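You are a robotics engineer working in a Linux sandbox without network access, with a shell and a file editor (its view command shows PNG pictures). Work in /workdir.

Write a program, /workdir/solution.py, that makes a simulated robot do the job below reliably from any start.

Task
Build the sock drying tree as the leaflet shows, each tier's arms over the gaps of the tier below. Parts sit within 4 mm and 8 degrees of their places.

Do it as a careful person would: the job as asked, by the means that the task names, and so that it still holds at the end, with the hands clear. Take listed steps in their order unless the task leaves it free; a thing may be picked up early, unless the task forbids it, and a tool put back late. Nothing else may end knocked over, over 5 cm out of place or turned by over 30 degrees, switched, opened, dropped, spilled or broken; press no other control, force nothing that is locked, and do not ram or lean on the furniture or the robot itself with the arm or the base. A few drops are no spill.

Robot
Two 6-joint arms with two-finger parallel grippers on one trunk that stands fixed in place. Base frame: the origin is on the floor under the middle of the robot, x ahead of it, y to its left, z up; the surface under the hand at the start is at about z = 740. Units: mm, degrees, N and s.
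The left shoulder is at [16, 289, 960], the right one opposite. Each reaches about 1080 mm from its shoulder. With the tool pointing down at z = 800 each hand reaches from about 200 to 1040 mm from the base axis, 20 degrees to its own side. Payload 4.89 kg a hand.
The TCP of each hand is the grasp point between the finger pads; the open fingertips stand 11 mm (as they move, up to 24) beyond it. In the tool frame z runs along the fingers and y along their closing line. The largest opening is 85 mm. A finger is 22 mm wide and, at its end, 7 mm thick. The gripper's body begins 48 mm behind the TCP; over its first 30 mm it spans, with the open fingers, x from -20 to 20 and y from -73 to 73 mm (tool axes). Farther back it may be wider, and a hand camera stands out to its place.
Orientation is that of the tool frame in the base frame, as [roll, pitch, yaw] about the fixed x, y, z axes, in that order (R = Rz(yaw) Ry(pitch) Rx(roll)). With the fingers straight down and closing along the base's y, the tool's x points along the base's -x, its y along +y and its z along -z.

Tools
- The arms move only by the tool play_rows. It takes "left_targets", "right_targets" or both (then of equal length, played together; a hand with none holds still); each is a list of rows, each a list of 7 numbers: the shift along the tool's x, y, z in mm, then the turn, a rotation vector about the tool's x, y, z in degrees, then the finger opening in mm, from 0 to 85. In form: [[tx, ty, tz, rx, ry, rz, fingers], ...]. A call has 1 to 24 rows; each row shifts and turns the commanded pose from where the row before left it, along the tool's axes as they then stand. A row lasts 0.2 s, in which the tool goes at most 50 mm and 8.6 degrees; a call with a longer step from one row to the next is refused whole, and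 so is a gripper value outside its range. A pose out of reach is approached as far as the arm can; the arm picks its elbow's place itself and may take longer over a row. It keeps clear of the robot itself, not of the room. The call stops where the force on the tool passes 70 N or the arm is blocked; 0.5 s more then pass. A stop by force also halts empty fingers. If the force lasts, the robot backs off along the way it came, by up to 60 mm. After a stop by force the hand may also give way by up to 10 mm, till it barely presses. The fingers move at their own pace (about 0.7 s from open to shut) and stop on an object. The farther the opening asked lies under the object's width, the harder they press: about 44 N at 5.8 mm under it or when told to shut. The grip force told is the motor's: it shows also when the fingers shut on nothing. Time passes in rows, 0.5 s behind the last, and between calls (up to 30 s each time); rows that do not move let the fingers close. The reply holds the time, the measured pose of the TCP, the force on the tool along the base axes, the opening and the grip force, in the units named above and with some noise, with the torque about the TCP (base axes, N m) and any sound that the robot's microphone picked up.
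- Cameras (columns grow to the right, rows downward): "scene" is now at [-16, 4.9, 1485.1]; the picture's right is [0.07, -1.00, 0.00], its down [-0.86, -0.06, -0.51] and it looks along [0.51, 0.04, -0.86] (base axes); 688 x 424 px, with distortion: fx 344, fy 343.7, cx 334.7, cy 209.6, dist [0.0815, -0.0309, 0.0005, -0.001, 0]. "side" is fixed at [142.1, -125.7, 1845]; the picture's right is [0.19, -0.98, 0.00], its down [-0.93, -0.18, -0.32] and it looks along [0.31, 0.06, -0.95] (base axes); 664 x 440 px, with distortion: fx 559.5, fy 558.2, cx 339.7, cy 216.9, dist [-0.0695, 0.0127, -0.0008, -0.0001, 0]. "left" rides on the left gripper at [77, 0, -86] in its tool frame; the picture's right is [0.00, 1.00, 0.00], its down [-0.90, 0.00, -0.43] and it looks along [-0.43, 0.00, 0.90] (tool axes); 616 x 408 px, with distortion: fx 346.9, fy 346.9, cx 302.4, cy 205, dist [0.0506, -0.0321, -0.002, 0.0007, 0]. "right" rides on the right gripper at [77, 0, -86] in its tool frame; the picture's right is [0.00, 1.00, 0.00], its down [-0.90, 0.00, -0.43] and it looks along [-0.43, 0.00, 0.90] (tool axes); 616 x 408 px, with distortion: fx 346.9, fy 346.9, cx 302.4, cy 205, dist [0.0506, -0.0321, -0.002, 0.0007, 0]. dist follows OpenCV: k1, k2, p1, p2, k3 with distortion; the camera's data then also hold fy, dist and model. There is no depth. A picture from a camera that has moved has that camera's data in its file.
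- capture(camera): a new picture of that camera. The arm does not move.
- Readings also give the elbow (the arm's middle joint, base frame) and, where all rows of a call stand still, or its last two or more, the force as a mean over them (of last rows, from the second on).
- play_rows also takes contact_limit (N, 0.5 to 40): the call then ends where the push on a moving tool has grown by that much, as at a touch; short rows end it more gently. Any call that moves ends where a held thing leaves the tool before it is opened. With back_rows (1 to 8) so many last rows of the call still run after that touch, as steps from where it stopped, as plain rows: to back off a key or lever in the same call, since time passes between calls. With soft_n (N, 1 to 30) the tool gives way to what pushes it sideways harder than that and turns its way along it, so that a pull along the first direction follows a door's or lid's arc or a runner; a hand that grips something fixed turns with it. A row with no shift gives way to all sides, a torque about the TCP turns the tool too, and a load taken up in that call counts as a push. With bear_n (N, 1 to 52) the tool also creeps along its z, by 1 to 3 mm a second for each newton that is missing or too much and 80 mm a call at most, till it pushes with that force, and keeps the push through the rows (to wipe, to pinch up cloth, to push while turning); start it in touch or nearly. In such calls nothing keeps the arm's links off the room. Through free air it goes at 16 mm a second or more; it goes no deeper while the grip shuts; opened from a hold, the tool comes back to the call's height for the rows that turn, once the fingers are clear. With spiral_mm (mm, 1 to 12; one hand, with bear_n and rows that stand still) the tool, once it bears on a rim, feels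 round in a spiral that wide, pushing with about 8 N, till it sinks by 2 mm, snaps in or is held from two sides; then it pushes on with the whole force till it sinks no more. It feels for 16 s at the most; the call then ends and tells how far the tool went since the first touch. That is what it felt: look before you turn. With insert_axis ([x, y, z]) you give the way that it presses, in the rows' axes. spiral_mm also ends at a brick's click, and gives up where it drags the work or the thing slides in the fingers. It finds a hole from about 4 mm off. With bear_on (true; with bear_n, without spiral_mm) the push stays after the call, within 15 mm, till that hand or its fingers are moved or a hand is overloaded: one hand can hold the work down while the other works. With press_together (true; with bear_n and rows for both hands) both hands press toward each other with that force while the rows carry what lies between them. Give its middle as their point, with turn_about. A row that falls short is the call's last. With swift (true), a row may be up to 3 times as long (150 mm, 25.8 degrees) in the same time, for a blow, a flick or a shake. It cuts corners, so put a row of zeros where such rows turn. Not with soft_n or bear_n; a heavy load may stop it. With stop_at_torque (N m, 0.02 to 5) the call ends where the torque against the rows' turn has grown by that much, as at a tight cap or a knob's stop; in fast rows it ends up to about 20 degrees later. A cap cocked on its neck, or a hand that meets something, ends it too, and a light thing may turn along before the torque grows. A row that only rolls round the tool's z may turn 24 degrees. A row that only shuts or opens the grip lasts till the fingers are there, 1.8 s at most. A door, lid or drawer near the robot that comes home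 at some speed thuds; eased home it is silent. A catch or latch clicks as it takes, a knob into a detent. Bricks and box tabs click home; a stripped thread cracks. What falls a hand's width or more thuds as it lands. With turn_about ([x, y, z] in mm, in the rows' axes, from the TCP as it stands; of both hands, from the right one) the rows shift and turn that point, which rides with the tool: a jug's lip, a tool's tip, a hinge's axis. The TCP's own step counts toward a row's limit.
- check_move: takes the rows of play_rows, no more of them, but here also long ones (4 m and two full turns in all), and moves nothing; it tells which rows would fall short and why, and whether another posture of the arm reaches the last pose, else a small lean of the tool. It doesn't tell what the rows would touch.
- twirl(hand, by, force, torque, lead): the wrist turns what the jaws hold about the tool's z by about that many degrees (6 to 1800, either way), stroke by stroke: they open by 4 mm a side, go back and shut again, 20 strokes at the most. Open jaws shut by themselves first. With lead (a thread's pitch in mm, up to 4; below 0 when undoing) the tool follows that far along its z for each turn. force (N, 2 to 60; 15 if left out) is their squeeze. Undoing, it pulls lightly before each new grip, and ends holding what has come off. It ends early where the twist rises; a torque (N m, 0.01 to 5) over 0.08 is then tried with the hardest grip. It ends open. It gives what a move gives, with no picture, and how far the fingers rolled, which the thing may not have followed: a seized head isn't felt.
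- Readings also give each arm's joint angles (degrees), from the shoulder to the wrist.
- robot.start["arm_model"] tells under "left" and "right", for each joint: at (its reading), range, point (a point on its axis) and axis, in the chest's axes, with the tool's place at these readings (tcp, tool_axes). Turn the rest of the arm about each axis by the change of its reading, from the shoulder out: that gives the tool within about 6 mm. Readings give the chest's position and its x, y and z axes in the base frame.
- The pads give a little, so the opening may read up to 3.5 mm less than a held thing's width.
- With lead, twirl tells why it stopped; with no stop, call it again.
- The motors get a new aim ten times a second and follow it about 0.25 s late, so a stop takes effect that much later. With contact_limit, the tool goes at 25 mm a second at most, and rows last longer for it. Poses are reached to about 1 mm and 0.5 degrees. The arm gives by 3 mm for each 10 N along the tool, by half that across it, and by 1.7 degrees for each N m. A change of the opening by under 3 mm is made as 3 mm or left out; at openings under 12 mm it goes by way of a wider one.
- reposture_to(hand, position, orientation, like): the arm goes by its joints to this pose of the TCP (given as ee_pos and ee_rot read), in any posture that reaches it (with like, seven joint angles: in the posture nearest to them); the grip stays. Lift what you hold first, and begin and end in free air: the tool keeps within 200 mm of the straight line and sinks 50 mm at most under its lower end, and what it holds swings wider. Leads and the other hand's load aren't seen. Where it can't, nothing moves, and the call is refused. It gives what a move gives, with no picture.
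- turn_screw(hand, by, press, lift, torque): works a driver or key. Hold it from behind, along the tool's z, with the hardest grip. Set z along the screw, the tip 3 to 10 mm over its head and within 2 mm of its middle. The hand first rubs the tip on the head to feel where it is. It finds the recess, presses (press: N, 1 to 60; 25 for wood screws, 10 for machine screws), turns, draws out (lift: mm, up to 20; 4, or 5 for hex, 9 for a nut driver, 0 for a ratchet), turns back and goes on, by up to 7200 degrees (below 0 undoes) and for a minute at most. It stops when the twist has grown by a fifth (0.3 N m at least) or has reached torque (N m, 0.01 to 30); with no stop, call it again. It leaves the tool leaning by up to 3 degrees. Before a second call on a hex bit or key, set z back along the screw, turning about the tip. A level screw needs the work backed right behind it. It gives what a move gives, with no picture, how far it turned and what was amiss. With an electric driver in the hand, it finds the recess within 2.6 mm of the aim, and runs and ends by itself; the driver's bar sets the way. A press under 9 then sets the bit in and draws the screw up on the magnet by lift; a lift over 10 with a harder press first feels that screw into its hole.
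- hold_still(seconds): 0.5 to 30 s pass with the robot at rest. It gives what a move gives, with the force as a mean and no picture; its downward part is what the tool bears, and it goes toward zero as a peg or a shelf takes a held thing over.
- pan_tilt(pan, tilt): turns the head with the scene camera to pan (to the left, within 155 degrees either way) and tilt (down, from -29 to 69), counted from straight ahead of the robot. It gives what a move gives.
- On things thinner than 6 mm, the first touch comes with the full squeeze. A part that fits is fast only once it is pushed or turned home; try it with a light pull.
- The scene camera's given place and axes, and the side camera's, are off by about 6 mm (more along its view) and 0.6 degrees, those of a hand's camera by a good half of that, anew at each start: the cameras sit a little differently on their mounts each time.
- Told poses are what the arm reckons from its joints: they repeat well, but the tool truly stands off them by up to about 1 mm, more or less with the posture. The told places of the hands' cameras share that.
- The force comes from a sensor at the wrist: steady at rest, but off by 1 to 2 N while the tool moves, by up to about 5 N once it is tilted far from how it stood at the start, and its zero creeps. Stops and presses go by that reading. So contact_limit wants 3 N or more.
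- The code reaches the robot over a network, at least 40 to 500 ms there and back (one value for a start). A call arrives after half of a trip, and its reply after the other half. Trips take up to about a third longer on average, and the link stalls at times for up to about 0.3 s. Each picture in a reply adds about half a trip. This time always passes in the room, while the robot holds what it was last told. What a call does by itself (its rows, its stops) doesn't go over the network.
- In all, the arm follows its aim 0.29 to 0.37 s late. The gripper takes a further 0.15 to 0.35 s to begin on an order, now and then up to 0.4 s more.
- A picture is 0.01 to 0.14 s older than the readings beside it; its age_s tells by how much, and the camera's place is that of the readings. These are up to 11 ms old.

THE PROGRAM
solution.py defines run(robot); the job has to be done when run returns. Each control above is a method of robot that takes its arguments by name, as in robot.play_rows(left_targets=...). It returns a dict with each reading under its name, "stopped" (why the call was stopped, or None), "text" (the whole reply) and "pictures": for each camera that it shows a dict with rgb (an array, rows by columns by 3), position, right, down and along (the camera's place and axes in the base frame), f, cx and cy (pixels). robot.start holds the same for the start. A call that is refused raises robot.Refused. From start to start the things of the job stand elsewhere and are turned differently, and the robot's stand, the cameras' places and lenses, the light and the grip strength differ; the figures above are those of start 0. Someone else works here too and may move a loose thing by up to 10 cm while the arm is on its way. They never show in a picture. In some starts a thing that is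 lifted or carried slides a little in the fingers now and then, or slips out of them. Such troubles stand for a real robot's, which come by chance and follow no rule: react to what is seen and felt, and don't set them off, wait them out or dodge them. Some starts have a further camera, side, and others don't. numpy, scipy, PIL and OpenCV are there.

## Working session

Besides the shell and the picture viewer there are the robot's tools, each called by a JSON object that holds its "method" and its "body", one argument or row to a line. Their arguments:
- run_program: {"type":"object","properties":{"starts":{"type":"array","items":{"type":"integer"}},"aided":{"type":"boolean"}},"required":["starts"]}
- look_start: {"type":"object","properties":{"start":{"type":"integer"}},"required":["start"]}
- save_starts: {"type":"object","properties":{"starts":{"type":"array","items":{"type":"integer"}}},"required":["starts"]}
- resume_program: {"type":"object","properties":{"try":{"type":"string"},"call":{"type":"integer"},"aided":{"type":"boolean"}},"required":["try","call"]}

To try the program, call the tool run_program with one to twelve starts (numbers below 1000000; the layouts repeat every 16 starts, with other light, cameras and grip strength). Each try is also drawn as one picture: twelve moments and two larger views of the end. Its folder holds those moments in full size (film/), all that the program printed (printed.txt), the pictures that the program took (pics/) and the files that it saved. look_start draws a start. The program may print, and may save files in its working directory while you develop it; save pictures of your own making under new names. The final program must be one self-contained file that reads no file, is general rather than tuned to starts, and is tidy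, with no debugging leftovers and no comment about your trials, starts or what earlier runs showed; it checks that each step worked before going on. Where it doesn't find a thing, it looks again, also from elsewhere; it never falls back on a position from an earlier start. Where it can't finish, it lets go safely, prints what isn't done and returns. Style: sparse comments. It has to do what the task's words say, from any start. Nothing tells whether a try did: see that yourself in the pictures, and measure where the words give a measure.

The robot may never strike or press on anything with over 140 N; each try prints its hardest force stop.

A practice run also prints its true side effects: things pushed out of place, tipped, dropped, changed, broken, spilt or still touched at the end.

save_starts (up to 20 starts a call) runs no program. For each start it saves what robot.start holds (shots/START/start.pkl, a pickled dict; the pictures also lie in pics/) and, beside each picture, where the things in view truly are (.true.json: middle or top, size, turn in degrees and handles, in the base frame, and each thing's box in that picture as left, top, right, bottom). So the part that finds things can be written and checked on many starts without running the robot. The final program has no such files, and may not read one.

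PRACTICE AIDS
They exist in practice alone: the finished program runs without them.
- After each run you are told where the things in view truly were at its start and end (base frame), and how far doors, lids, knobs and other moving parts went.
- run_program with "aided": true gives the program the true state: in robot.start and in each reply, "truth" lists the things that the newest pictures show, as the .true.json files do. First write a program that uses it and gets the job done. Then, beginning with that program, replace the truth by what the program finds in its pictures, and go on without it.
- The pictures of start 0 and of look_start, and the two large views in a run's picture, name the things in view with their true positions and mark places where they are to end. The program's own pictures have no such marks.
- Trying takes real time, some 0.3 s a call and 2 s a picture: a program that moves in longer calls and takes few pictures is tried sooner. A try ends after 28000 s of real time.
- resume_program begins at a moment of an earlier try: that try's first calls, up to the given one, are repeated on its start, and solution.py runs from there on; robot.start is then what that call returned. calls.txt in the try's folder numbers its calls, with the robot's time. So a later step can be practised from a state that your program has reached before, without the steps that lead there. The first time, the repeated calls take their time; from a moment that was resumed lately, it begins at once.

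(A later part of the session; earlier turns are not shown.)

View /tmp/m0.png

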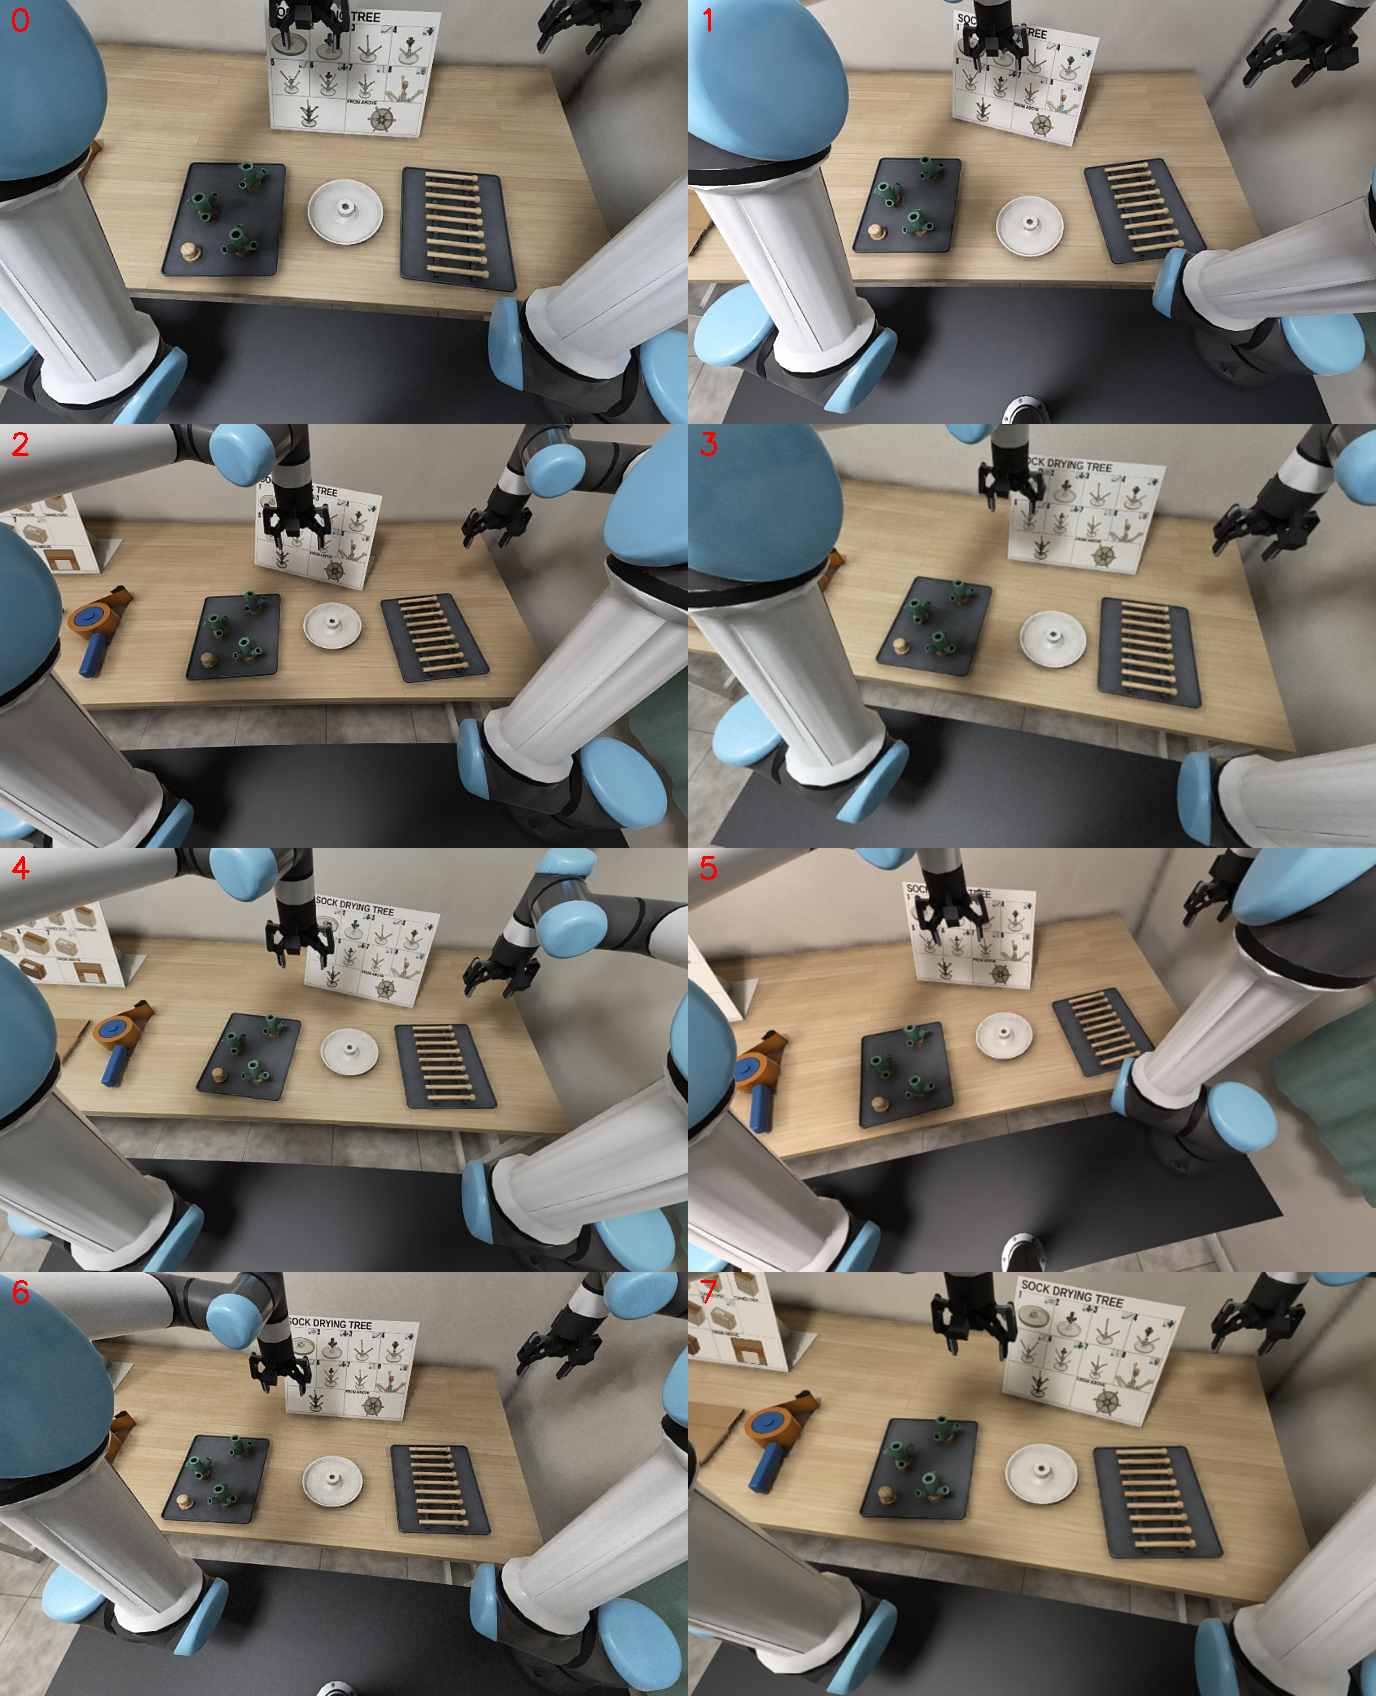

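View /tmp/m1.png

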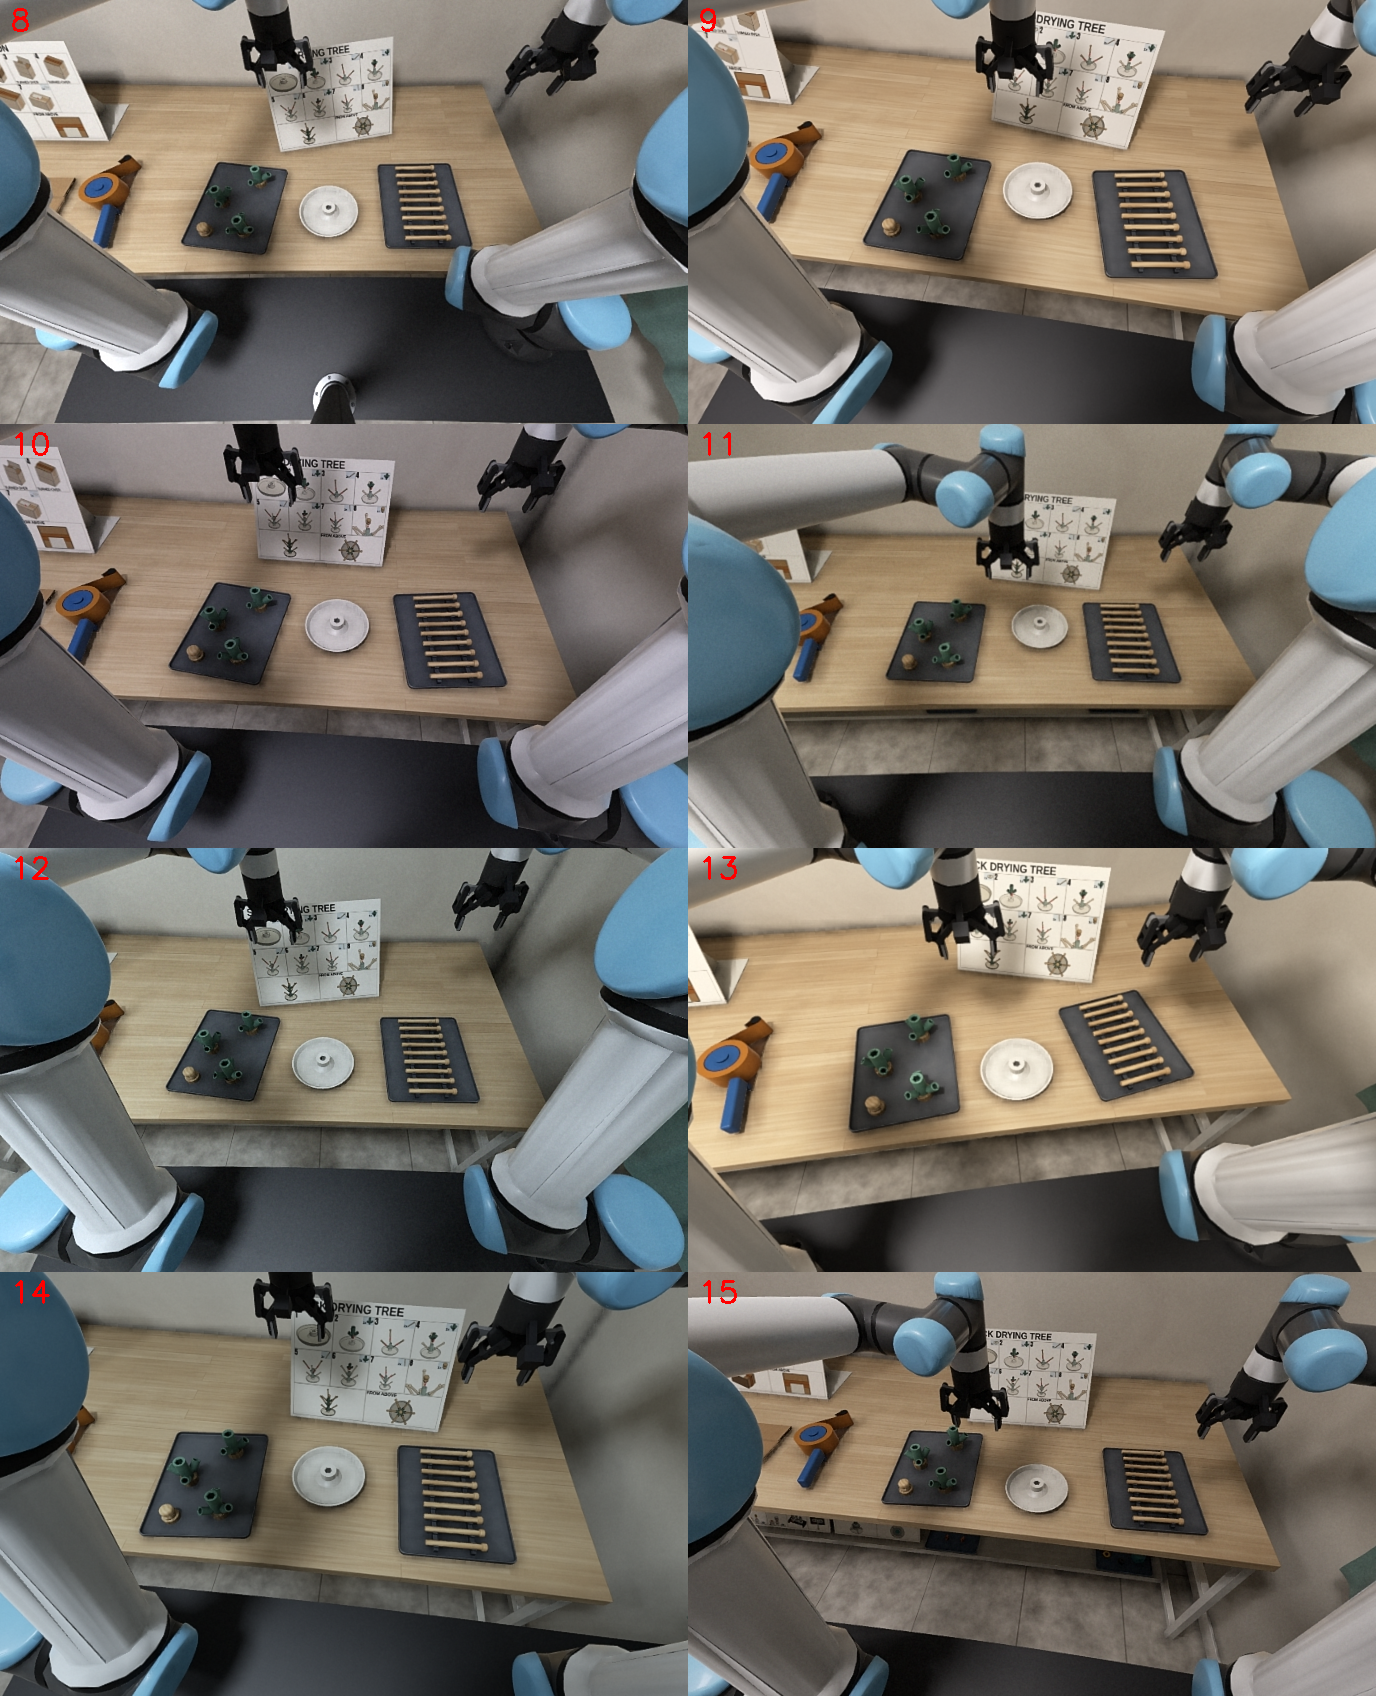

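```bash
mkdir -p /workdir/dev; cd /workdir/dev; cat > lib0.py <<'E'
import numpy as np, cv2, pickle
from scipy.spatial.transform import Rotation as Rot, Slerp

def unit(v):
    v=np.asarray(v,float); return v/np.linalg.norm(v)
def rz(a): return Rot.from_euler('z',a,degrees=True).as_matrix()
def ry(a): return Rot.from_euler('y',a,degrees=True).as_matrix()
def rx(a): return Rot.from_euler('x',a,degrees=True).as_matrix()
DOWN=np.diag([-1.,1,-1])
CAM=np.array([77.,0,-86]); CAM_ALONG=unit([-0.43,0,0.903])

class Bot:
    def __init__(s,robot):
        s.r=robot; s.last=robot.start
        s.p={};s.R={};s.g={}
        for h in ('left','right'):
            s.p[h],s.R[h]=s.meas(h); s.g[h]=min(85,s.last[h+'_grip_width'])
        s.n=0
    def meas(s,h):
        return np.array(s.last[h+'_ee_pos'],float),Rot.from_euler('xyz',s.last[h+'_ee_rot'],degrees=True).as_matrix()
    def rows(s,h,p,R,g,step=40,turn=8):
        p0,R0=s.p[h],s.R[h]
        rv=Rot.from_matrix(R0.T@R).as_rotvec(degrees=True)
        n=int(max(1,np.ceil(np.linalg.norm(p-p0)/step),np.ceil(np.linalg.norm(rv)/turn)))
        out=[];Rc=R0
        dR=Rot.from_rotvec(rv/n,degrees=True).as_matrix()
        for i in range(n):
            out.append([*map(float,Rc.T@(p-p0)/n),*map(float,rv/n),float(g)]); Rc=Rc@dR
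        return out
    def go(s,h,p=None,R=None,g=None,step=40,turn=8,still=1,**kw):
        p=s.p[h] if p is None else np.array(p,float); R=s.R[h] if R is None else R
        g=s.g[h] if g is None else g
        rows=s.rows(h,p,R,g,step,turn)+[[0,0,0,0,0,0,float(g)]]*still
        for i in range(0,len(rows),24):
            s.last=s.r.play_rows(**{h+'_targets':rows[i:i+24]},**kw)
            if s.last['stopped']: break
        s.g[h]=g
        s.p[h],s.R[h]=s.meas(h)
        e=np.linalg.norm(s.p[h]-p)
        print(h,'go',p.round(1),'->',s.p[h],'err %.2f'%e,'rot %.2f'%np.degrees(Rot.from_matrix(R.T@s.R[h]).magnitude()),s.last['stopped'],'F',s.last[h+'_contact_force'],'w',s.last[h+'_grip_width'],'t',s.last['time_s'],'q',s.last[h+'_joint angles'], list(s.last.get('pictures',{})))
        return s.last
    def snap(s,c,name=None):
        r=s.r.capture(camera=c); pic=r['pictures'][c]
        s.n+=1
        d=dict(pic); d['reply']={k:v for k,v in r.items() if k!='pictures'}
        pickle.dump(d,open(f'{name or "p%03d"%s.n}.pkl','wb'))
        return pic
    def look(s,h,target,R,dist):
        p=np.array(target,float)-R@(CAM+CAM_ALONG*dist)
        return s.go(h,p,R,still=2)
def things(robot,name):
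    return [t for t in robot.start['truth'] if t['name']==name]
E
cat > e1.py <<'E'
def run(robot):
    b=Bot(robot)
    print(robot.start['truth'])
    foot=np.array(things(robot,'drying tree foot')[0]['centre'])
    lf=np.array(things(robot,'drying tree leaflet')[0]['centre'])
    st=[np.array(t['centre']) for t in things(robot,'tree stem')]
    fin=np.array(things(robot,'wooden finial')[0]['centre'])
    arms=[np.array(t['centre']) for t in things(robot,'wooden arm')]
    R=ry(-40)@DOWN
    b.go('left',[450,90,1050])
    b.look('left',lf+[-30,0,0],R,380); b.snap('left','leaf')
    for i,(dy,dz) in enumerate([(110,55),(0,55),(-110,55),(-110,-20),(0,-20),(110,-20),(80,-70),(-80,-70)]):
        b.look('left',lf+[-35+dz*.4,dy,dz+20],R,215); b.snap('left',f'leaf{i}')
    b.go('left',[450,90,1000],DOWN)
    b.look('left',foot+[0,0,18],DOWN,190); b.snap('left','foot0')
    b.look('left',foot+[0,0,18],ry(25)@DOWN,170); b.snap('left','foot1')
    b.go('left',[400,200,950],DOWN)
    s=st[0]
    b.look('left',s+[0,0,10],ry(25)@DOWN,190); b.snap('left','stem0')
    b.look('left',s+[0,0,10],DOWN,190); b.snap('left','stem1')
    b.look('left',s+[0,0,10],ry(-35)@DOWN,210); b.snap('left','stem2')
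    b.go('left',[400,300,950],DOWN)
    b.look('left',fin,DOWN,200); b.snap('left','fin0')
    b.go('left',b.p['left']+[0,0,80])
    b.look('left',fin,rz(-90)@ry(-35)@DOWN,210); b.snap('left','fin1')
    b.go('left',[400,300,1000],DOWN)
    a=np.mean(arms,0)
    b.look('right',a,ry(25)@DOWN,330); b.snap('right','arms0')
    b.look('right',arms[1],DOWN,170); b.snap('right','arms1')
    b.go('right',[400,-300,950],DOWN)
    b.look('right',arms[1]+[0,-50,0],rz(90)@ry(-30)@DOWN,190); b.snap('right','arms2')
    b.go('right',[400,-300,1000],DOWN)
    print(b.last['text'])
E
cat lib0.py e1.py > ../solution.py
```

```text
(no output)
```

{"method": "run_program", "body": {
  "starts": [0],
  "aided": true
}}

```text
start 0: the program ran to its end; ended at 56 s after 46 calls; force stops 0; side effects: none; picture: runs/002_start0/film.png
truly, at the start (base frame, mm): drying tree foot middle [413.0, 2.0, 758.0], turned 89.0 degrees; tree stem middle [482.0, 235.0, 784.0], turned -76.0 degrees; wooden arm middle [275.0, -251.0, 762.0], turned 177.0 degrees; wooden arm middle [308.0, -253.0, 762.0], turned -3.0 degrees; wooden arm middle [340.0, -254.0, 762.0], turned -3.0 degrees; tree stem middle [390.0, 327.0, 784.0], turned -36.0 degrees; wooden arm middle [372.0, -256.0, 762.0], turned -3.0 degrees; wooden arm middle [403.0, -258.0, 762.0], turned -3.0 degrees; wooden arm middle [434.0, -259.0, 762.0], turned 177.0 degrees; tree stem middle [298.0, 223.0, 784.0], turned -106.0 degrees; wooden arm middle [467.0, -261.0, 762.0], turned -3.0 degrees; wooden arm middle [499.0, -262.0, 762.0], turned -3.0 degrees; wooden arm middle [530.0, -264.0, 762.0], turned 177.0 degrees; wooden finial middle [278.0, 340.0, 767.0], turned -86.0 degrees; drying tree leaflet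 middle [768.0, 17.0, 873.0], turned -90.0 degrees; grey dowel tray middle [403.0, -260.0, 751.0], turned -93.0 degrees
truly, at the end (base frame, mm): drying tree foot middle [413.0, 2.0, 758.0], turned 89.0 degrees; tree stem middle [482.0, 235.0, 784.0], turned -76.0 degrees; wooden arm middle [275.0, -251.0, 762.0], turned 177.0 degrees; wooden arm middle [308.0, -253.0, 762.0], turned -3.0 degrees; wooden arm middle [340.0, -254.0, 762.0], turned -3.0 degrees; tree stem middle [390.0, 327.0, 784.0], turned -36.0 degrees; wooden arm middle [372.0, -256.0, 762.0], turned -3.0 degrees; wooden arm middle [403.0, -258.0, 762.0], turned -3.0 degrees; wooden arm middle [434.0, -259.0, 762.0], turned 177.0 degrees; tree stem middle [298.0, 223.0, 784.0], turned -106.0 degrees; wooden arm middle [467.0, -261.0, 762.0], turned -3.0 degrees; wooden arm middle [499.0, -262.0, 762.0], turned -3.0 degrees; wooden arm middle [530.0, -264.0, 762.0], turned 177.0 degrees; wooden finial middle [278.0, 340.0, 767.0], turned -86.0 degrees; grey stem tray middle [387.0, 282.0, 751.0], turned -86.0 degrees; grey dowel tray middle [403.0, -260.0, 751.0], turned -93.0 degrees
0.66 rot 0.10 None F [0.0, -0.2, 2.1] w 85.2 t 33.8 q [12.7, 5.2, 0.0, 155.9, 195.3, 97.3, 10.5] []
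left go [400. 300. 950.] -> [399.5 300.  949.8] err 0.54 rot 0.37 None F [-0.2, -0.3, 0.0] w 85.2 t 35.8 q [-2.5, -16.0, 0.0, 132.8, 117.1, 89.8, -2.7] []
left go [269.  340.  861.6] -> [271.4 339.2 863.3] err 3.05 rot 0.35 None F [-0.1, -0.1, 0.2] w 85.2 t 37.9 q [-15.1, -37.3, 0.0, 156.7, 119.2, 90.3, -15.2] []
left go [271.4 339.2 943.3] -> [271.2 339.2 943.3] err 0.20 rot 0.10 None F [0.4, 0.1, -0.2] w 85.2 t 39.3 q [-15.0, -45.2, 0.0, 146.1, 100.8, 90.3, -15.2] []
left go [278.  410.3 844.2] -> [273.5 357.5 918.7] err 91.39 rot 71.06 None F [-0.6, -0.3, 0.5] w 85.2 t 40.8 q [-35.2, -55.7, 0.0, 151.9, 96.0, 80.4, -57.4] []
left go [ 400.  300. 1000.] -> [399.7 299.2 999.3] err 1.10 rot 0.37 None F [-0.4, 0.0, 0.3] w 85.2 t 42.8 q [-2.3, -18.9, 0.0, 126.8, 107.7, 90.0, -2.6] []
right go [ 433.9 -257.6  981.5] -> [ 434.  -257.5  981.2] err 0.33 rot 0.21 None F [0.1, -1.8, -1.3] w 85.2 t 45.2 q [3.3, 3.7, 0.0, 107.4, 86.3, 88.5, 2.9] []
right go [ 311.9 -253.   829.5] -> [ 311.3 -253.6  830.4] err 1.25 rot 0.22 None F [0.0, -0.2, 0.1] w 85.2 t 47.4 q [7.4, -10.1, 0.0, 151.4, 141.3, 90.2, 7.5] []
right go [ 400. -300.  950.] -> [ 400.6 -299.8  949.9] err 0.64 rot 0.24 None F [-0.6, 0.0, -0.4] w 85.2 t 49.2 q [-2.2, -15.5, 0.0, 132.4, 116.9, 90.2, -2.1] []
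right go [ 308.  -349.8  833.7] -> [ 307.9 -349.5  833.3] err 0.56 rot 0.22 None F [-0.7, 0.3, 2.1] w 85.2 t 52.7 q [-43.7, -21.8, 0.0, 156.3, 112.6, 68.6, -137.9] []
right go [ 400. -300. 1000.] -> [ 400.3 -300.  1000. ] err 0.30 rot 0.30 None F [-0.5, 0.1, -0.1] w 85.2 t 56.1 q [-2.4, -18.8, 0.0, 126.6, 107.6, 89.9, -2.6] []
time_s: 56.1
left_ee_pos: [400.1, 299.6, 999.2]
left_ee_rot: [-179.9, -0.2, -179.8]
left_contact_force: [-0.5, -0.2, 0.9]
left_torque: [0.02, -0.09, 0.0]
left_grip_width: 85.2
left_finger_force: 0.1
left_joint angles: [-2.4, -18.8, 0.0, 126.8, 107.8, 89.9, -2.2]
left_elbow: [-77.1, 407.1, 1362.1]
right_ee_pos: [400.3, -300.0, 1000.0]
right_ee_rot: [179.9, -0.2, -179.8]
right_contact_force: [-0.5, 0.1, -0.1]
right_torque: [-0.03, -0.06, -0.01]
right_grip_width: 85.2
right_finger_force: 0.0
right_joint angles: [-2.4, -18.8, 0.0, 126.6, 107.6, 89.9, -2.6]
right_elbow: [-77.0, -407.1, 1362.0]
right joints allow a turn about the tool's z of: [170.0, -170.0]
chest position: [-0.1, 0.0, 960.0]
chest axes: [[1.0, 0.0, 0.0001], [0.0, 1.0, 0.0], [-0.0001, 0.0, 1.0]]
head pan, tilt: [4.0, 59.5]
```

```bash
cd /workdir/runs/002_start0; ls . pics film; cut -c1-260 printed.txt | sed -n 2,30p; cat calls.txt | head -10
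cat > /workdir/dev/show.py <<'E'
import sys,pickle,cv2,numpy as np
def load(f):
    if f.endswith('.pkl'): return pickle.load(open(f,'rb'))['rgb'][:,:,::-1].copy()
    return cv2.imread(f)
cols=int(sys.argv[1]); sc=float(sys.argv[2]); fs=sys.argv[3:]
ims=[]
for f in fs:
    crop=None
    if '@' in f: f,c=f.split('@'); crop=list(map(int,c.split(',')))
    im=load(f)
    if crop: im=im[crop[1]:crop[3],crop[0]:crop[2]]
    im=cv2.resize(im,None,fx=sc,fy=sc,interpolation=cv2.INTER_CUBIC if sc>1 else cv2.INTER_AREA)
    import os
    if os.environ.get('FLIP'): im=im[::-1,::-1].copy()
    cv2.putText(im,f.split('/')[-1],(4,14),0,.5,(0,0,255),1); ims.append(im)
H=max(i.shape[0] for i in ims);W=max(i.shape[1] for i in ims)
ims=[cv2.copyMakeBorder(i,0,H-i.shape[0],0,W-i.shape[1],0) for i in ims]
while len(ims)%cols: ims.append(ims[0]*0)
cv2.imwrite(os.environ.get('OUT','/tmp/v.png'),np.vstack([np.hstack(ims[i:i+cols]) for i in range(0,len(ims),cols)]))
E
FLIP=1 python3 /workdir/dev/show.py 3 1 leaf*.pkl
```

```text
.:
arms0.pkl
arms1.pkl
arms2.pkl
calls.txt
film
film.png
fin0.pkl
fin1.pkl
foot0.pkl
foot1.pkl
leaf.pkl
leaf0.pkl
leaf1.pkl
leaf2.pkl
leaf3.pkl
leaf4.pkl
leaf5.pkl
leaf6.pkl
leaf7.pkl
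pics
printed.txt
solution.py
stem0.pkl
stem1.pkl
stem2.pkl

film:
00_0s.png
01_6s.png
02_12s.png
03_17s.png
04_24s.png
05_30s.png
06_30s.png
07_36s.png
08_41s.png
09_47s.png
10_53s.png
11_56s.png

pics:
000_left.json
000_left.png
000_right.json
000_right.png
000_scene.json
000_scene.png
000_side.json
000_side.png
003_left.json
003_left.png
006_left.json
006_left.png
008_left.json
008_left.png
010_left.json
010_left.png
013_left.json
013_left.png
015_left.json
015_left.png
017_left.json
017_left.png
020_left.json
020_left.png
022_left.json
022_left.png
026_left.json
026_left.png
028_left.json
028_left.png
032_left.json
032_left.png
034_left.json
034_left.png
036_left.json
036_left.png
040_left.json
040_left.png
043_left.json
043_left.png
047_right.json
047_right.png
050_right.json
050_right.png
054_right.json
054_right.png
left go [ 450.   90. 1050.] -> [ 449.9   90.6 1050.1] err 0.62 rot 0.00 None F [0.2, 0.1, -0.1] w 85.2 t 1.9 q [25.0, 1.5, 0.0, 102.2, 103.8, 90.0, 24.9] []
left go [ 506.6   17.  1014.4] -> [ 506.2   17.  1014.7] err 0.47 rot 0.23 None F [-0.4, -0.4, 1.8] w 85.2 t 4.0 q [38.5, 10.7, 0.0, 115.6, 159.7, 113.6, 31.6] []
left go [ 673.7  127.  1020.9] -> [ 674.3  126.2 1020.5] err 1.09 rot 0.42 None F [0.1, -0.4, 1.9] w 85.2 t 6.4 q [18.3, 17.3, 0.0, 107.4, 163.4, 101.5, 14.0] []
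left go [ 673.7   17.  1020.9] -> [ 673.8   16.9 1020.6] err 0.34 rot 0.50 None F [-0.6, 0.1, 2.6] w 85.2 t 8.2 q [28.7, 24.7, 0.0, 95.5, 156.1, 108.2, 22.9] []
left go [ 673.7  -93.  1020.9] -> [ 673.5  -93.  1021.3] err 0.44 rot 0.22 None F [0.0, -0.4, 1.2] w 85.2 t 10.0 q [37.0, 33.5, 0.0, 81.2, 148.8, 112.6, 29.9] []
left go [643.7 -93.  945.9] -> [643.9 -92.6 945.9] err 0.46 rot 0.39 None F [0.2, 0.1, 2.3] w 85.2 t 11.8 q [38.7, 36.3, 0.0, 89.0, 158.4, 114.1, 31.6] []
left go [643.7  17.  945.9] -> [643.8  16.6 945.5] err 0.58 rot 0.30 None F [0.0, -1.3, 1.0] w 85.2 t 13.6 q [30.0, 28.1, 0.0, 103.9, 168.1, 108.6, 23.6] []
left go [643.7 127.  945.9] -> [643.7 126.8 945.9] err 0.20 rot 0.10 None F [0.2, -0.6, 2.6] w 85.2 t 15.4 q [19.5, 21.5, 0.0, 115.5, 175.3, 102.5, 15.3] []
left go [623.7  97.  895.9] -> [623.3  96.8 895.8] err 0.44 rot 0.21 None F [0.3, -0.7, 2.6] w 85.2 t 17.0 q [23.5, 27.2, 0.0, 117.0, 181.8, 105.0, 18.6] []
left go [623.7 -63.  895.9] -> [623.3 -63.1 896.7] err 0.89 rot 0.36 None F [-0.3, -0.8, 1.5] w 85.2 t 19.0 q [37.5, 36.7, 0.0, 97.8, 168.2, 112.7, 30.5] []
left go [ 450.   90. 1000.] -> [ 450.2   89.9 1000.3] err 0.37 rot 0.14 None F [-0.7, -0.5, -0.2] w 85.2 t 21.4 q [25.0, 3.7, 0.0, 107.5, 111.3, 89.9, 24.9] []
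left go [408.3   2.  861.5] -> [408.1   2.5 860.8] err 0.92 rot 0.25 None F [0.2, -0.6, 0.6] w 85.2 t 23.5 q [35.9, 18.4, 0.0, 113.1, 131.3, 90.1, 35.9] []
left go [445.1   2.  835.5] -> [445.5   2.6 836. ] err 0.89 rot 0.28 None F [-0.6, -0.1, -0.8] w 85.2 t 25.5 q [28.4, 31.0, 0.0, 95.2, 103.8, 78.2, 26.2] []
left go [400. 200. 950.] -> [399.1 199.2 950.3] err 1.24 rot 0.30 None F [-0.3, -0.3, -0.1] w 85.2 t 27.7 q [13.8, -8.5, 0.0, 127.2, 118.9, 90.1, 13.7] []
left go [513.9 235.  873.5] -> [514.3 235.  872.8] err 0.81 rot 0.32 None F [-0.6, 0.3, -0.7] w 85.2 t 29.6 q [5.2, 21.7, 0.0, 102.5, 99.1, 87.8, 4.6] []
left go [477.3 235.  879.5] -> [477.2 235.1 880.9] err 1.36 rot 0.20 None F [0.0, -0.1, 0.3] w 85.2 t 31.6 q [6.9, 5.8, 0.0, 125.7, 131.5, 90.2, 7.0] []
left go [411.7 235.  871.2] -> [411.6 234.9 870.6] err 0.66 rot 0.10 None F [0.0, -0.2, 2.1] w 85.2 t 33.8 q [12.7, 5.2, 0.0, 155.9, 195.3, 97.3, 10.5] []
left go [400. 300. 950.] -> [399.5 300.  949.8] err 0.54 rot 0.37 None F [-0.2, -0.3, 0.0] w 85.2 t 35.8 q [-2.5, -16.0, 0.0, 132.8, 117.1, 89.8, -2.7] []
left go [269.  340.  861.6] -> [271.4 339.2 863.3] err 3.05 rot 0.35 None F [-0.1, -0.1, 0.2] w 85.2 t 37.9 q [-15.1, -37.3, 0.0, 156.7, 119.2, 90.3, -15.2] []
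left go [271.4 339.2 943.3] -> [271.2 339.2 943.3] err 0.20 rot 0.10 None F [0.4, 0.1, -0.2] w 85.2 t 39.3 q [-15.0, -45.2, 0.0, 146.1, 100.8, 90.3, -15.2] []
left go [278.  410.3 844.2] -> [273.5 357.5 918.7] err 91.39 rot 71.06 None F [-0.6, -0.3, 0.5] w 85.2 t 40.8 q [-35.2, -55.7, 0.0, 151.9, 96.0, 80.4, -57.4] []
left go [ 400.  300. 1000.] -> [399.7 299.2 999.3] err 1.10 rot 0.37 None F [-0.4, 0.0, 0.3] w 85.2 t 42.8 q [-2.3, -18.9, 0.0, 126.8, 107.7, 90.0, -2.6] []
right go [ 433.9 -257.6  981.5] -> [ 434.  -257.5  981.2] err 0.33 rot 0.21 None F [0.1, -1.8, -1.3] w 85.2 t 45.2 q [3.3, 3.7, 0.0, 107.4, 86.3, 88.5, 2.9] []
right go [ 311.9 -253.   829.5] -> [ 311.3 -253.6  830.4] err 1.25 rot 0.22 None F [0.0, -0.2, 0.1] w 85.2 t 47.4 q [7.4, -10.1, 0.0, 151.4, 141.3, 90.2, 7.5] []
right go [ 400. -300.  950.] -> [ 400.6 -299.8  949.9] err 0.64 rot 0.24 None F [-0.6, 0.0, -0.4] w 85.2 t 49.2 q [-2.2, -15.5, 0.0, 132.4, 116.9, 90.2, -2.1] []
right go [ 308.  -349.8  833.7] -> [ 307.9 -349.5  833.3] err 0.56 rot 0.22 None F [-0.7, 0.3, 2.1] w 85.2 t 52.7 q [-43.7, -21.8, 0.0, 156.3, 112.6, 68.6, -137.9] []
right go [ 400. -300. 1000.] -> [ 400.3 -300.  1000. ] err 0.30 rot 0.30 None F [-0.5, 0.1, -0.1] w 85.2 t 56.1 q [-2.4, -18.8, 0.0, 126.6, 107.6, 89.9, -2.6] []
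time_s: 56.1
left_ee_pos: [400.1, 299.6, 999.2]
1 1.9 s play_rows
2 4.0 s play_rows
3 4.1 s capture
4 6.4 s play_rows
5 6.5 s capture
6 8.2 s play_rows
7 8.3 s capture
8 10.0 s play_rows
9 10.1 s capture
10 11.8 s play_rows
```

View /tmp/v.png

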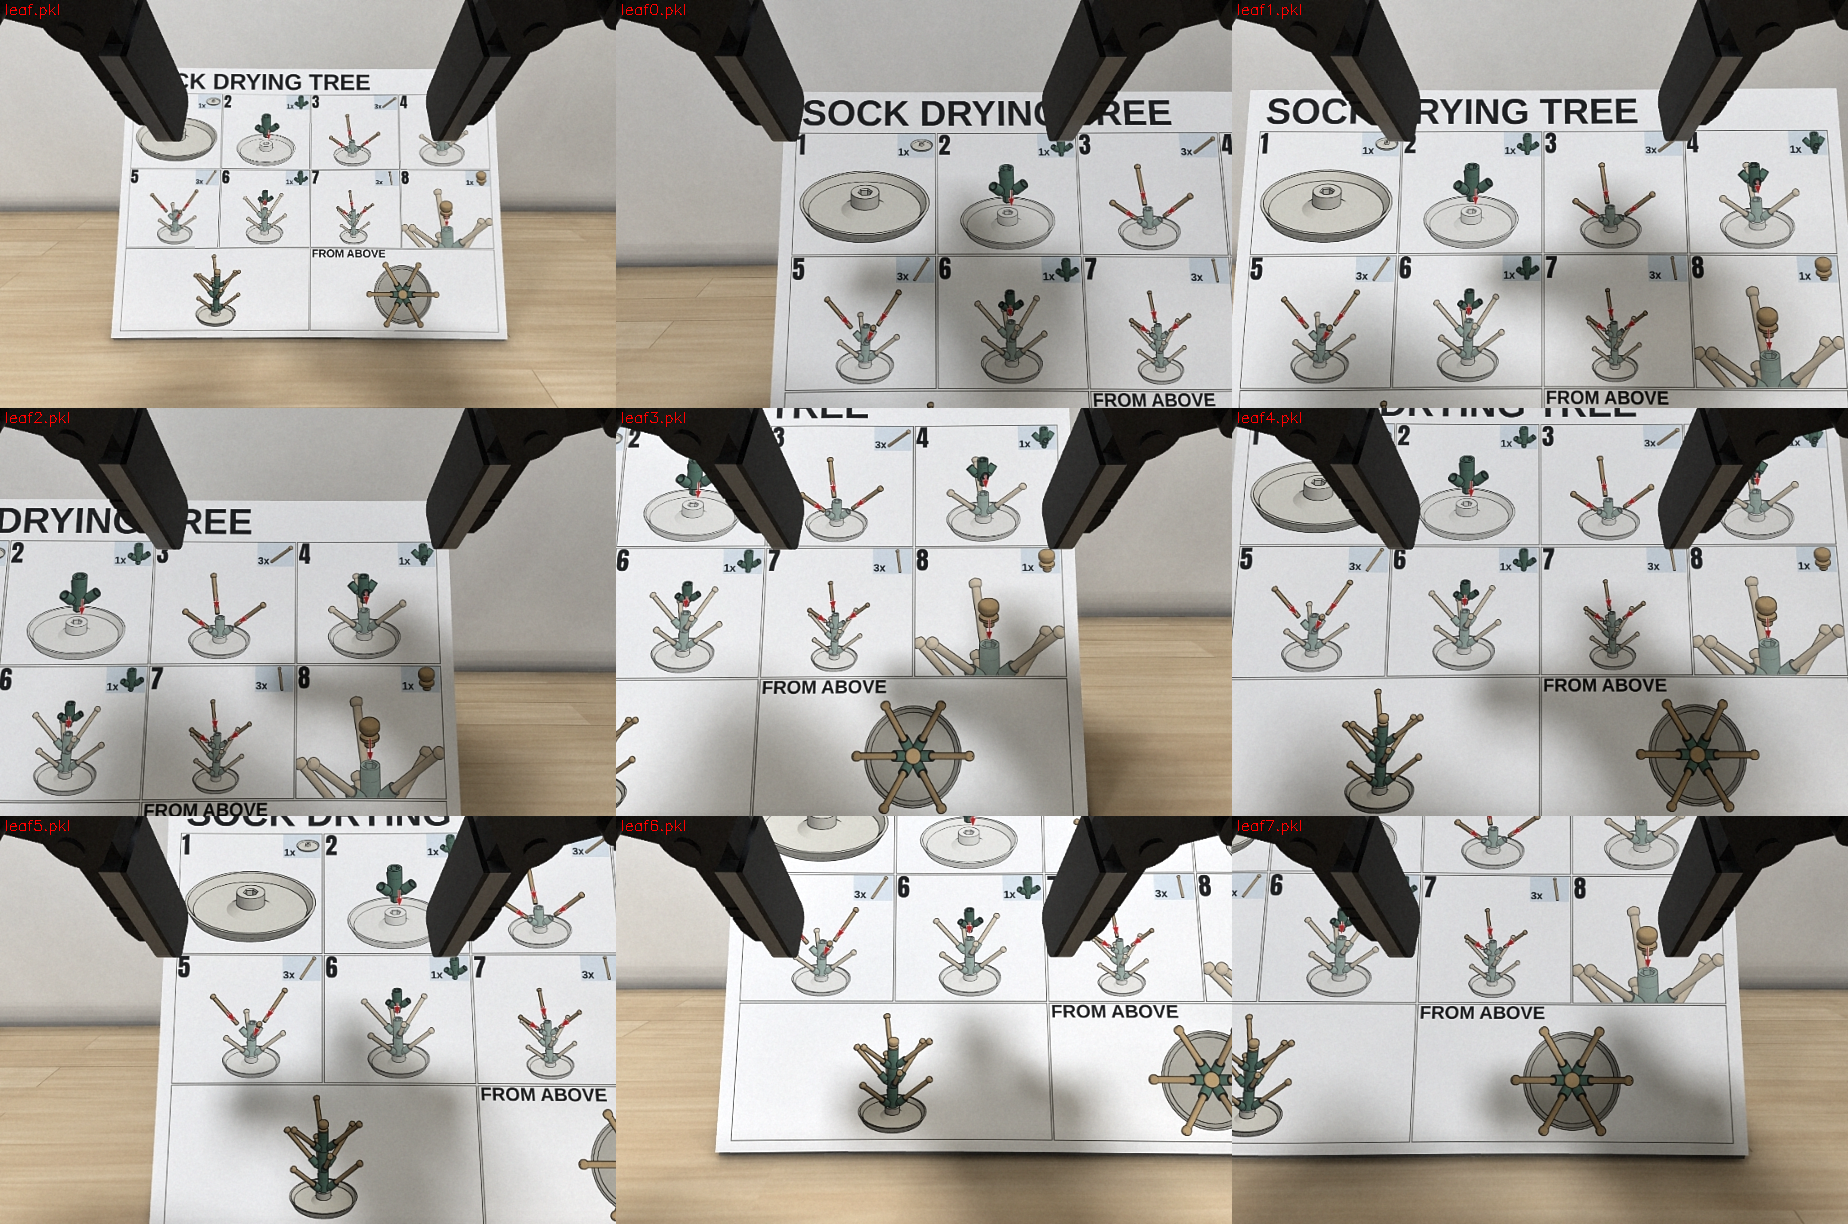

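```bash
cd /workdir/runs/002_start0; FLIP=1 python3 /workdir/dev/show.py 3 1 foot0.pkl foot1.pkl stem0.pkl stem1.pkl stem2.pkl fin0.pkl arms0.pkl arms1.pkl arms2.pkl; OUT=/tmp/v2.png FLIP=1 python3 /workdir/dev/show.py 3 3 foot0.pkl@200,120,400,290 foot1.pkl@200,120,400,290 stem0.pkl@200,120,400,290 stem1.pkl@200,120,400,290 stem2.pkl@200,120,400,290 fin0.pkl@200,120,400,290
```

```text
(no output)
```

View /tmp/v.png

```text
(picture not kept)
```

View /tmp/v2.png

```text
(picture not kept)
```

```bash
cd /workdir/dev; cat > geo.py <<'E'
import numpy as np, cv2, pickle
from scipy.spatial.transform import Rotation as Rot
from scipy.optimize import least_squares
from scipy.ndimage import map_coordinates, gaussian_filter
def unit(v):
    v=np.asarray(v,float); return v/np.linalg.norm(v)
class View:
    def __init__(s,d):
        if isinstance(d,str): d=pickle.load(open(d,'rb'))
        s.d=d; s.rgb=d['rgb']; s.p0=np.array(d['position'],float)
        R=np.array([d['right'],d['down'],d['along']],float).T
        u,_,vt=np.linalg.svd(R); s.R0=u@vt; s.p=s.p0; s.R=s.R0
        s.K=np.array([[d['f'],0,d['cx']],[0,d['fy'],d['cy']],[0,0,1]]); s.dist=np.array(d['dist'],float)
    def corr(s,c):
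        s.p=s.p0+s.R0@c[:3]; s.R=s.R0@Rot.from_rotvec(c[3:6],degrees=True).as_matrix(); return s
    def px(s,P):
        q=(np.asarray(P,float)-s.p)@s.R; x=q[...,0]/q[...,2]; y=q[...,1]/q[...,2]
        k1,k2,p1,p2,k3=s.dist; r=x*x+y*y; k=1+r*(k1+r*(k2+r*k3))
        return np.stack([s.K[0,0]*(x*k+2*p1*x*y+p2*(r+2*x*x))+s.K[0,2],s.K[1,1]*(y*k+p1*(r+2*y*y)+2*p2*x*y)+s.K[1,2]],-1)
    def ray(s,uv):
        n=cv2.undistortPoints(np.array(uv,float).reshape(-1,1,2),s.K,s.dist).reshape(-1,2)
        return np.c_[n,np.ones(len(n))]@s.R.T
    def onz(s,uv,z):
        r=s.ray(uv); return s.p+r*((z-s.p[2])/r[:,2:])
def tri(vs,uvs):
    A=np.zeros((3,3));b=np.zeros(3)
    for v,uv in zip(vs,uvs):
        d=unit(v.ray(uv)[0]); M=np.eye(3)-np.outer(d,d); A+=M;b+=M@v.p
    P=np.linalg.solve(A,b)
    return P,[np.round(v.px(P)-uv,1) for v,uv in zip(vs,uvs)]
E
cat > /tmp/a.py <<'E'
import sys; sys.path.insert(0,'/workdir/dev')
from geo import *
D='/workdir/runs/002_start0/'
V={n:View(D+n+'.pkl') for n in 'foot0 foot1 stem0 stem1 stem2 fin0 fin1 arms0 arms1 arms2'.split()}
def z(x,y,col,row): # from the flipped 3x crops
    return np.array([200+ (600-(x-600*col))/3-.5,120+(510-(y-510*row))/3-.5])
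f=lambda x,y,c,r: np.array([615-(x-616*c),407-(y-408*r)],float)
print('foot top',tri([V['foot0'],V['foot1']],[z(283,247,0,0),z(880,251,1,0)]))
print(V['foot1'].onz([z(759,251,1,0),z(1001,251,1,0),z(824,251,1,0),z(937,251,1,0),z(834,251,1,0),z(927,251,1,0)],776))
S=[V['stem0'],V['stem1'],V['stem2']]
T,e=tri(S,[z(1432,262,2,0),z(232,697,0,1),z(841,630,1,1)]);print('stem top',T,e)
for pts in ([z(1631,217,2,0),z(425,733,0,1),z(1014,744,1,1)],[z(1386,453,2,0),z(178,958,0,1),z(778,862,1,1)]):
    P,e=tri(S,pts); d=P-T; print(P,e,np.hypot(*d[:2]),d[2],np.degrees(np.arctan2(d[1],d[0])))
print(V['stem0'].onz([z(1342,262,2,0),z(1523,262,2,0)],T[2]))
print(V['arms1'].onz([f(765,1074,1,2),f(1080,1089,1,2),f(900,1066,1,2),f(900,1096,1,2),f(1044,1088,1,2)],762))
E
python3 /tmp/a.py
```

```text
foot top (array([413.37723811,   4.11547222, 776.83512567]), [array([-0.3,  0. ]), array([ 0.4, -0. ])])
[[413.32689526  23.82652262 776.        ]
 [413.45371519 -15.97607408 776.        ]
 [413.35748783  13.15499303 776.        ]
 [413.41676569  -5.44045006 776.        ]
 [413.36242277  11.51102527 776.        ]
 [413.41121094  -3.79392067 776.        ]]
stem top [480.31388409 244.38307251 823.13089132] [array([ 0.2, -0.2]), array([-0.2,  0.3]), array([ 0. , -0.2])]
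[488.4069512  209.77413341 794.59880358] [array([ 0.3, -0.1]), array([-0.8,  0.2]), array([ 0.4, -0.1])] 35.54259980628597 -28.53208773543429 -76.83827278106416
[445.69117614 254.23256317 794.76547211] [array([ 0., -0.]), array([0.1, 0. ]), array([-0.1, -0. ])] 35.99644943763607 -28.36541920934428 164.11997269255642
[[480.45516006 258.19363894 823.13089132]
 [480.40504795 230.19887301 823.13089132]]
[[ 279.67580074 -180.48886512  762.        ]
 [ 272.65663965 -322.77210806  762.        ]
 [ 283.15296081 -241.52872908  762.        ]
 [ 269.29346568 -242.01757195  762.        ]
 [ 273.00335497 -306.76829788  762.        ]]
```

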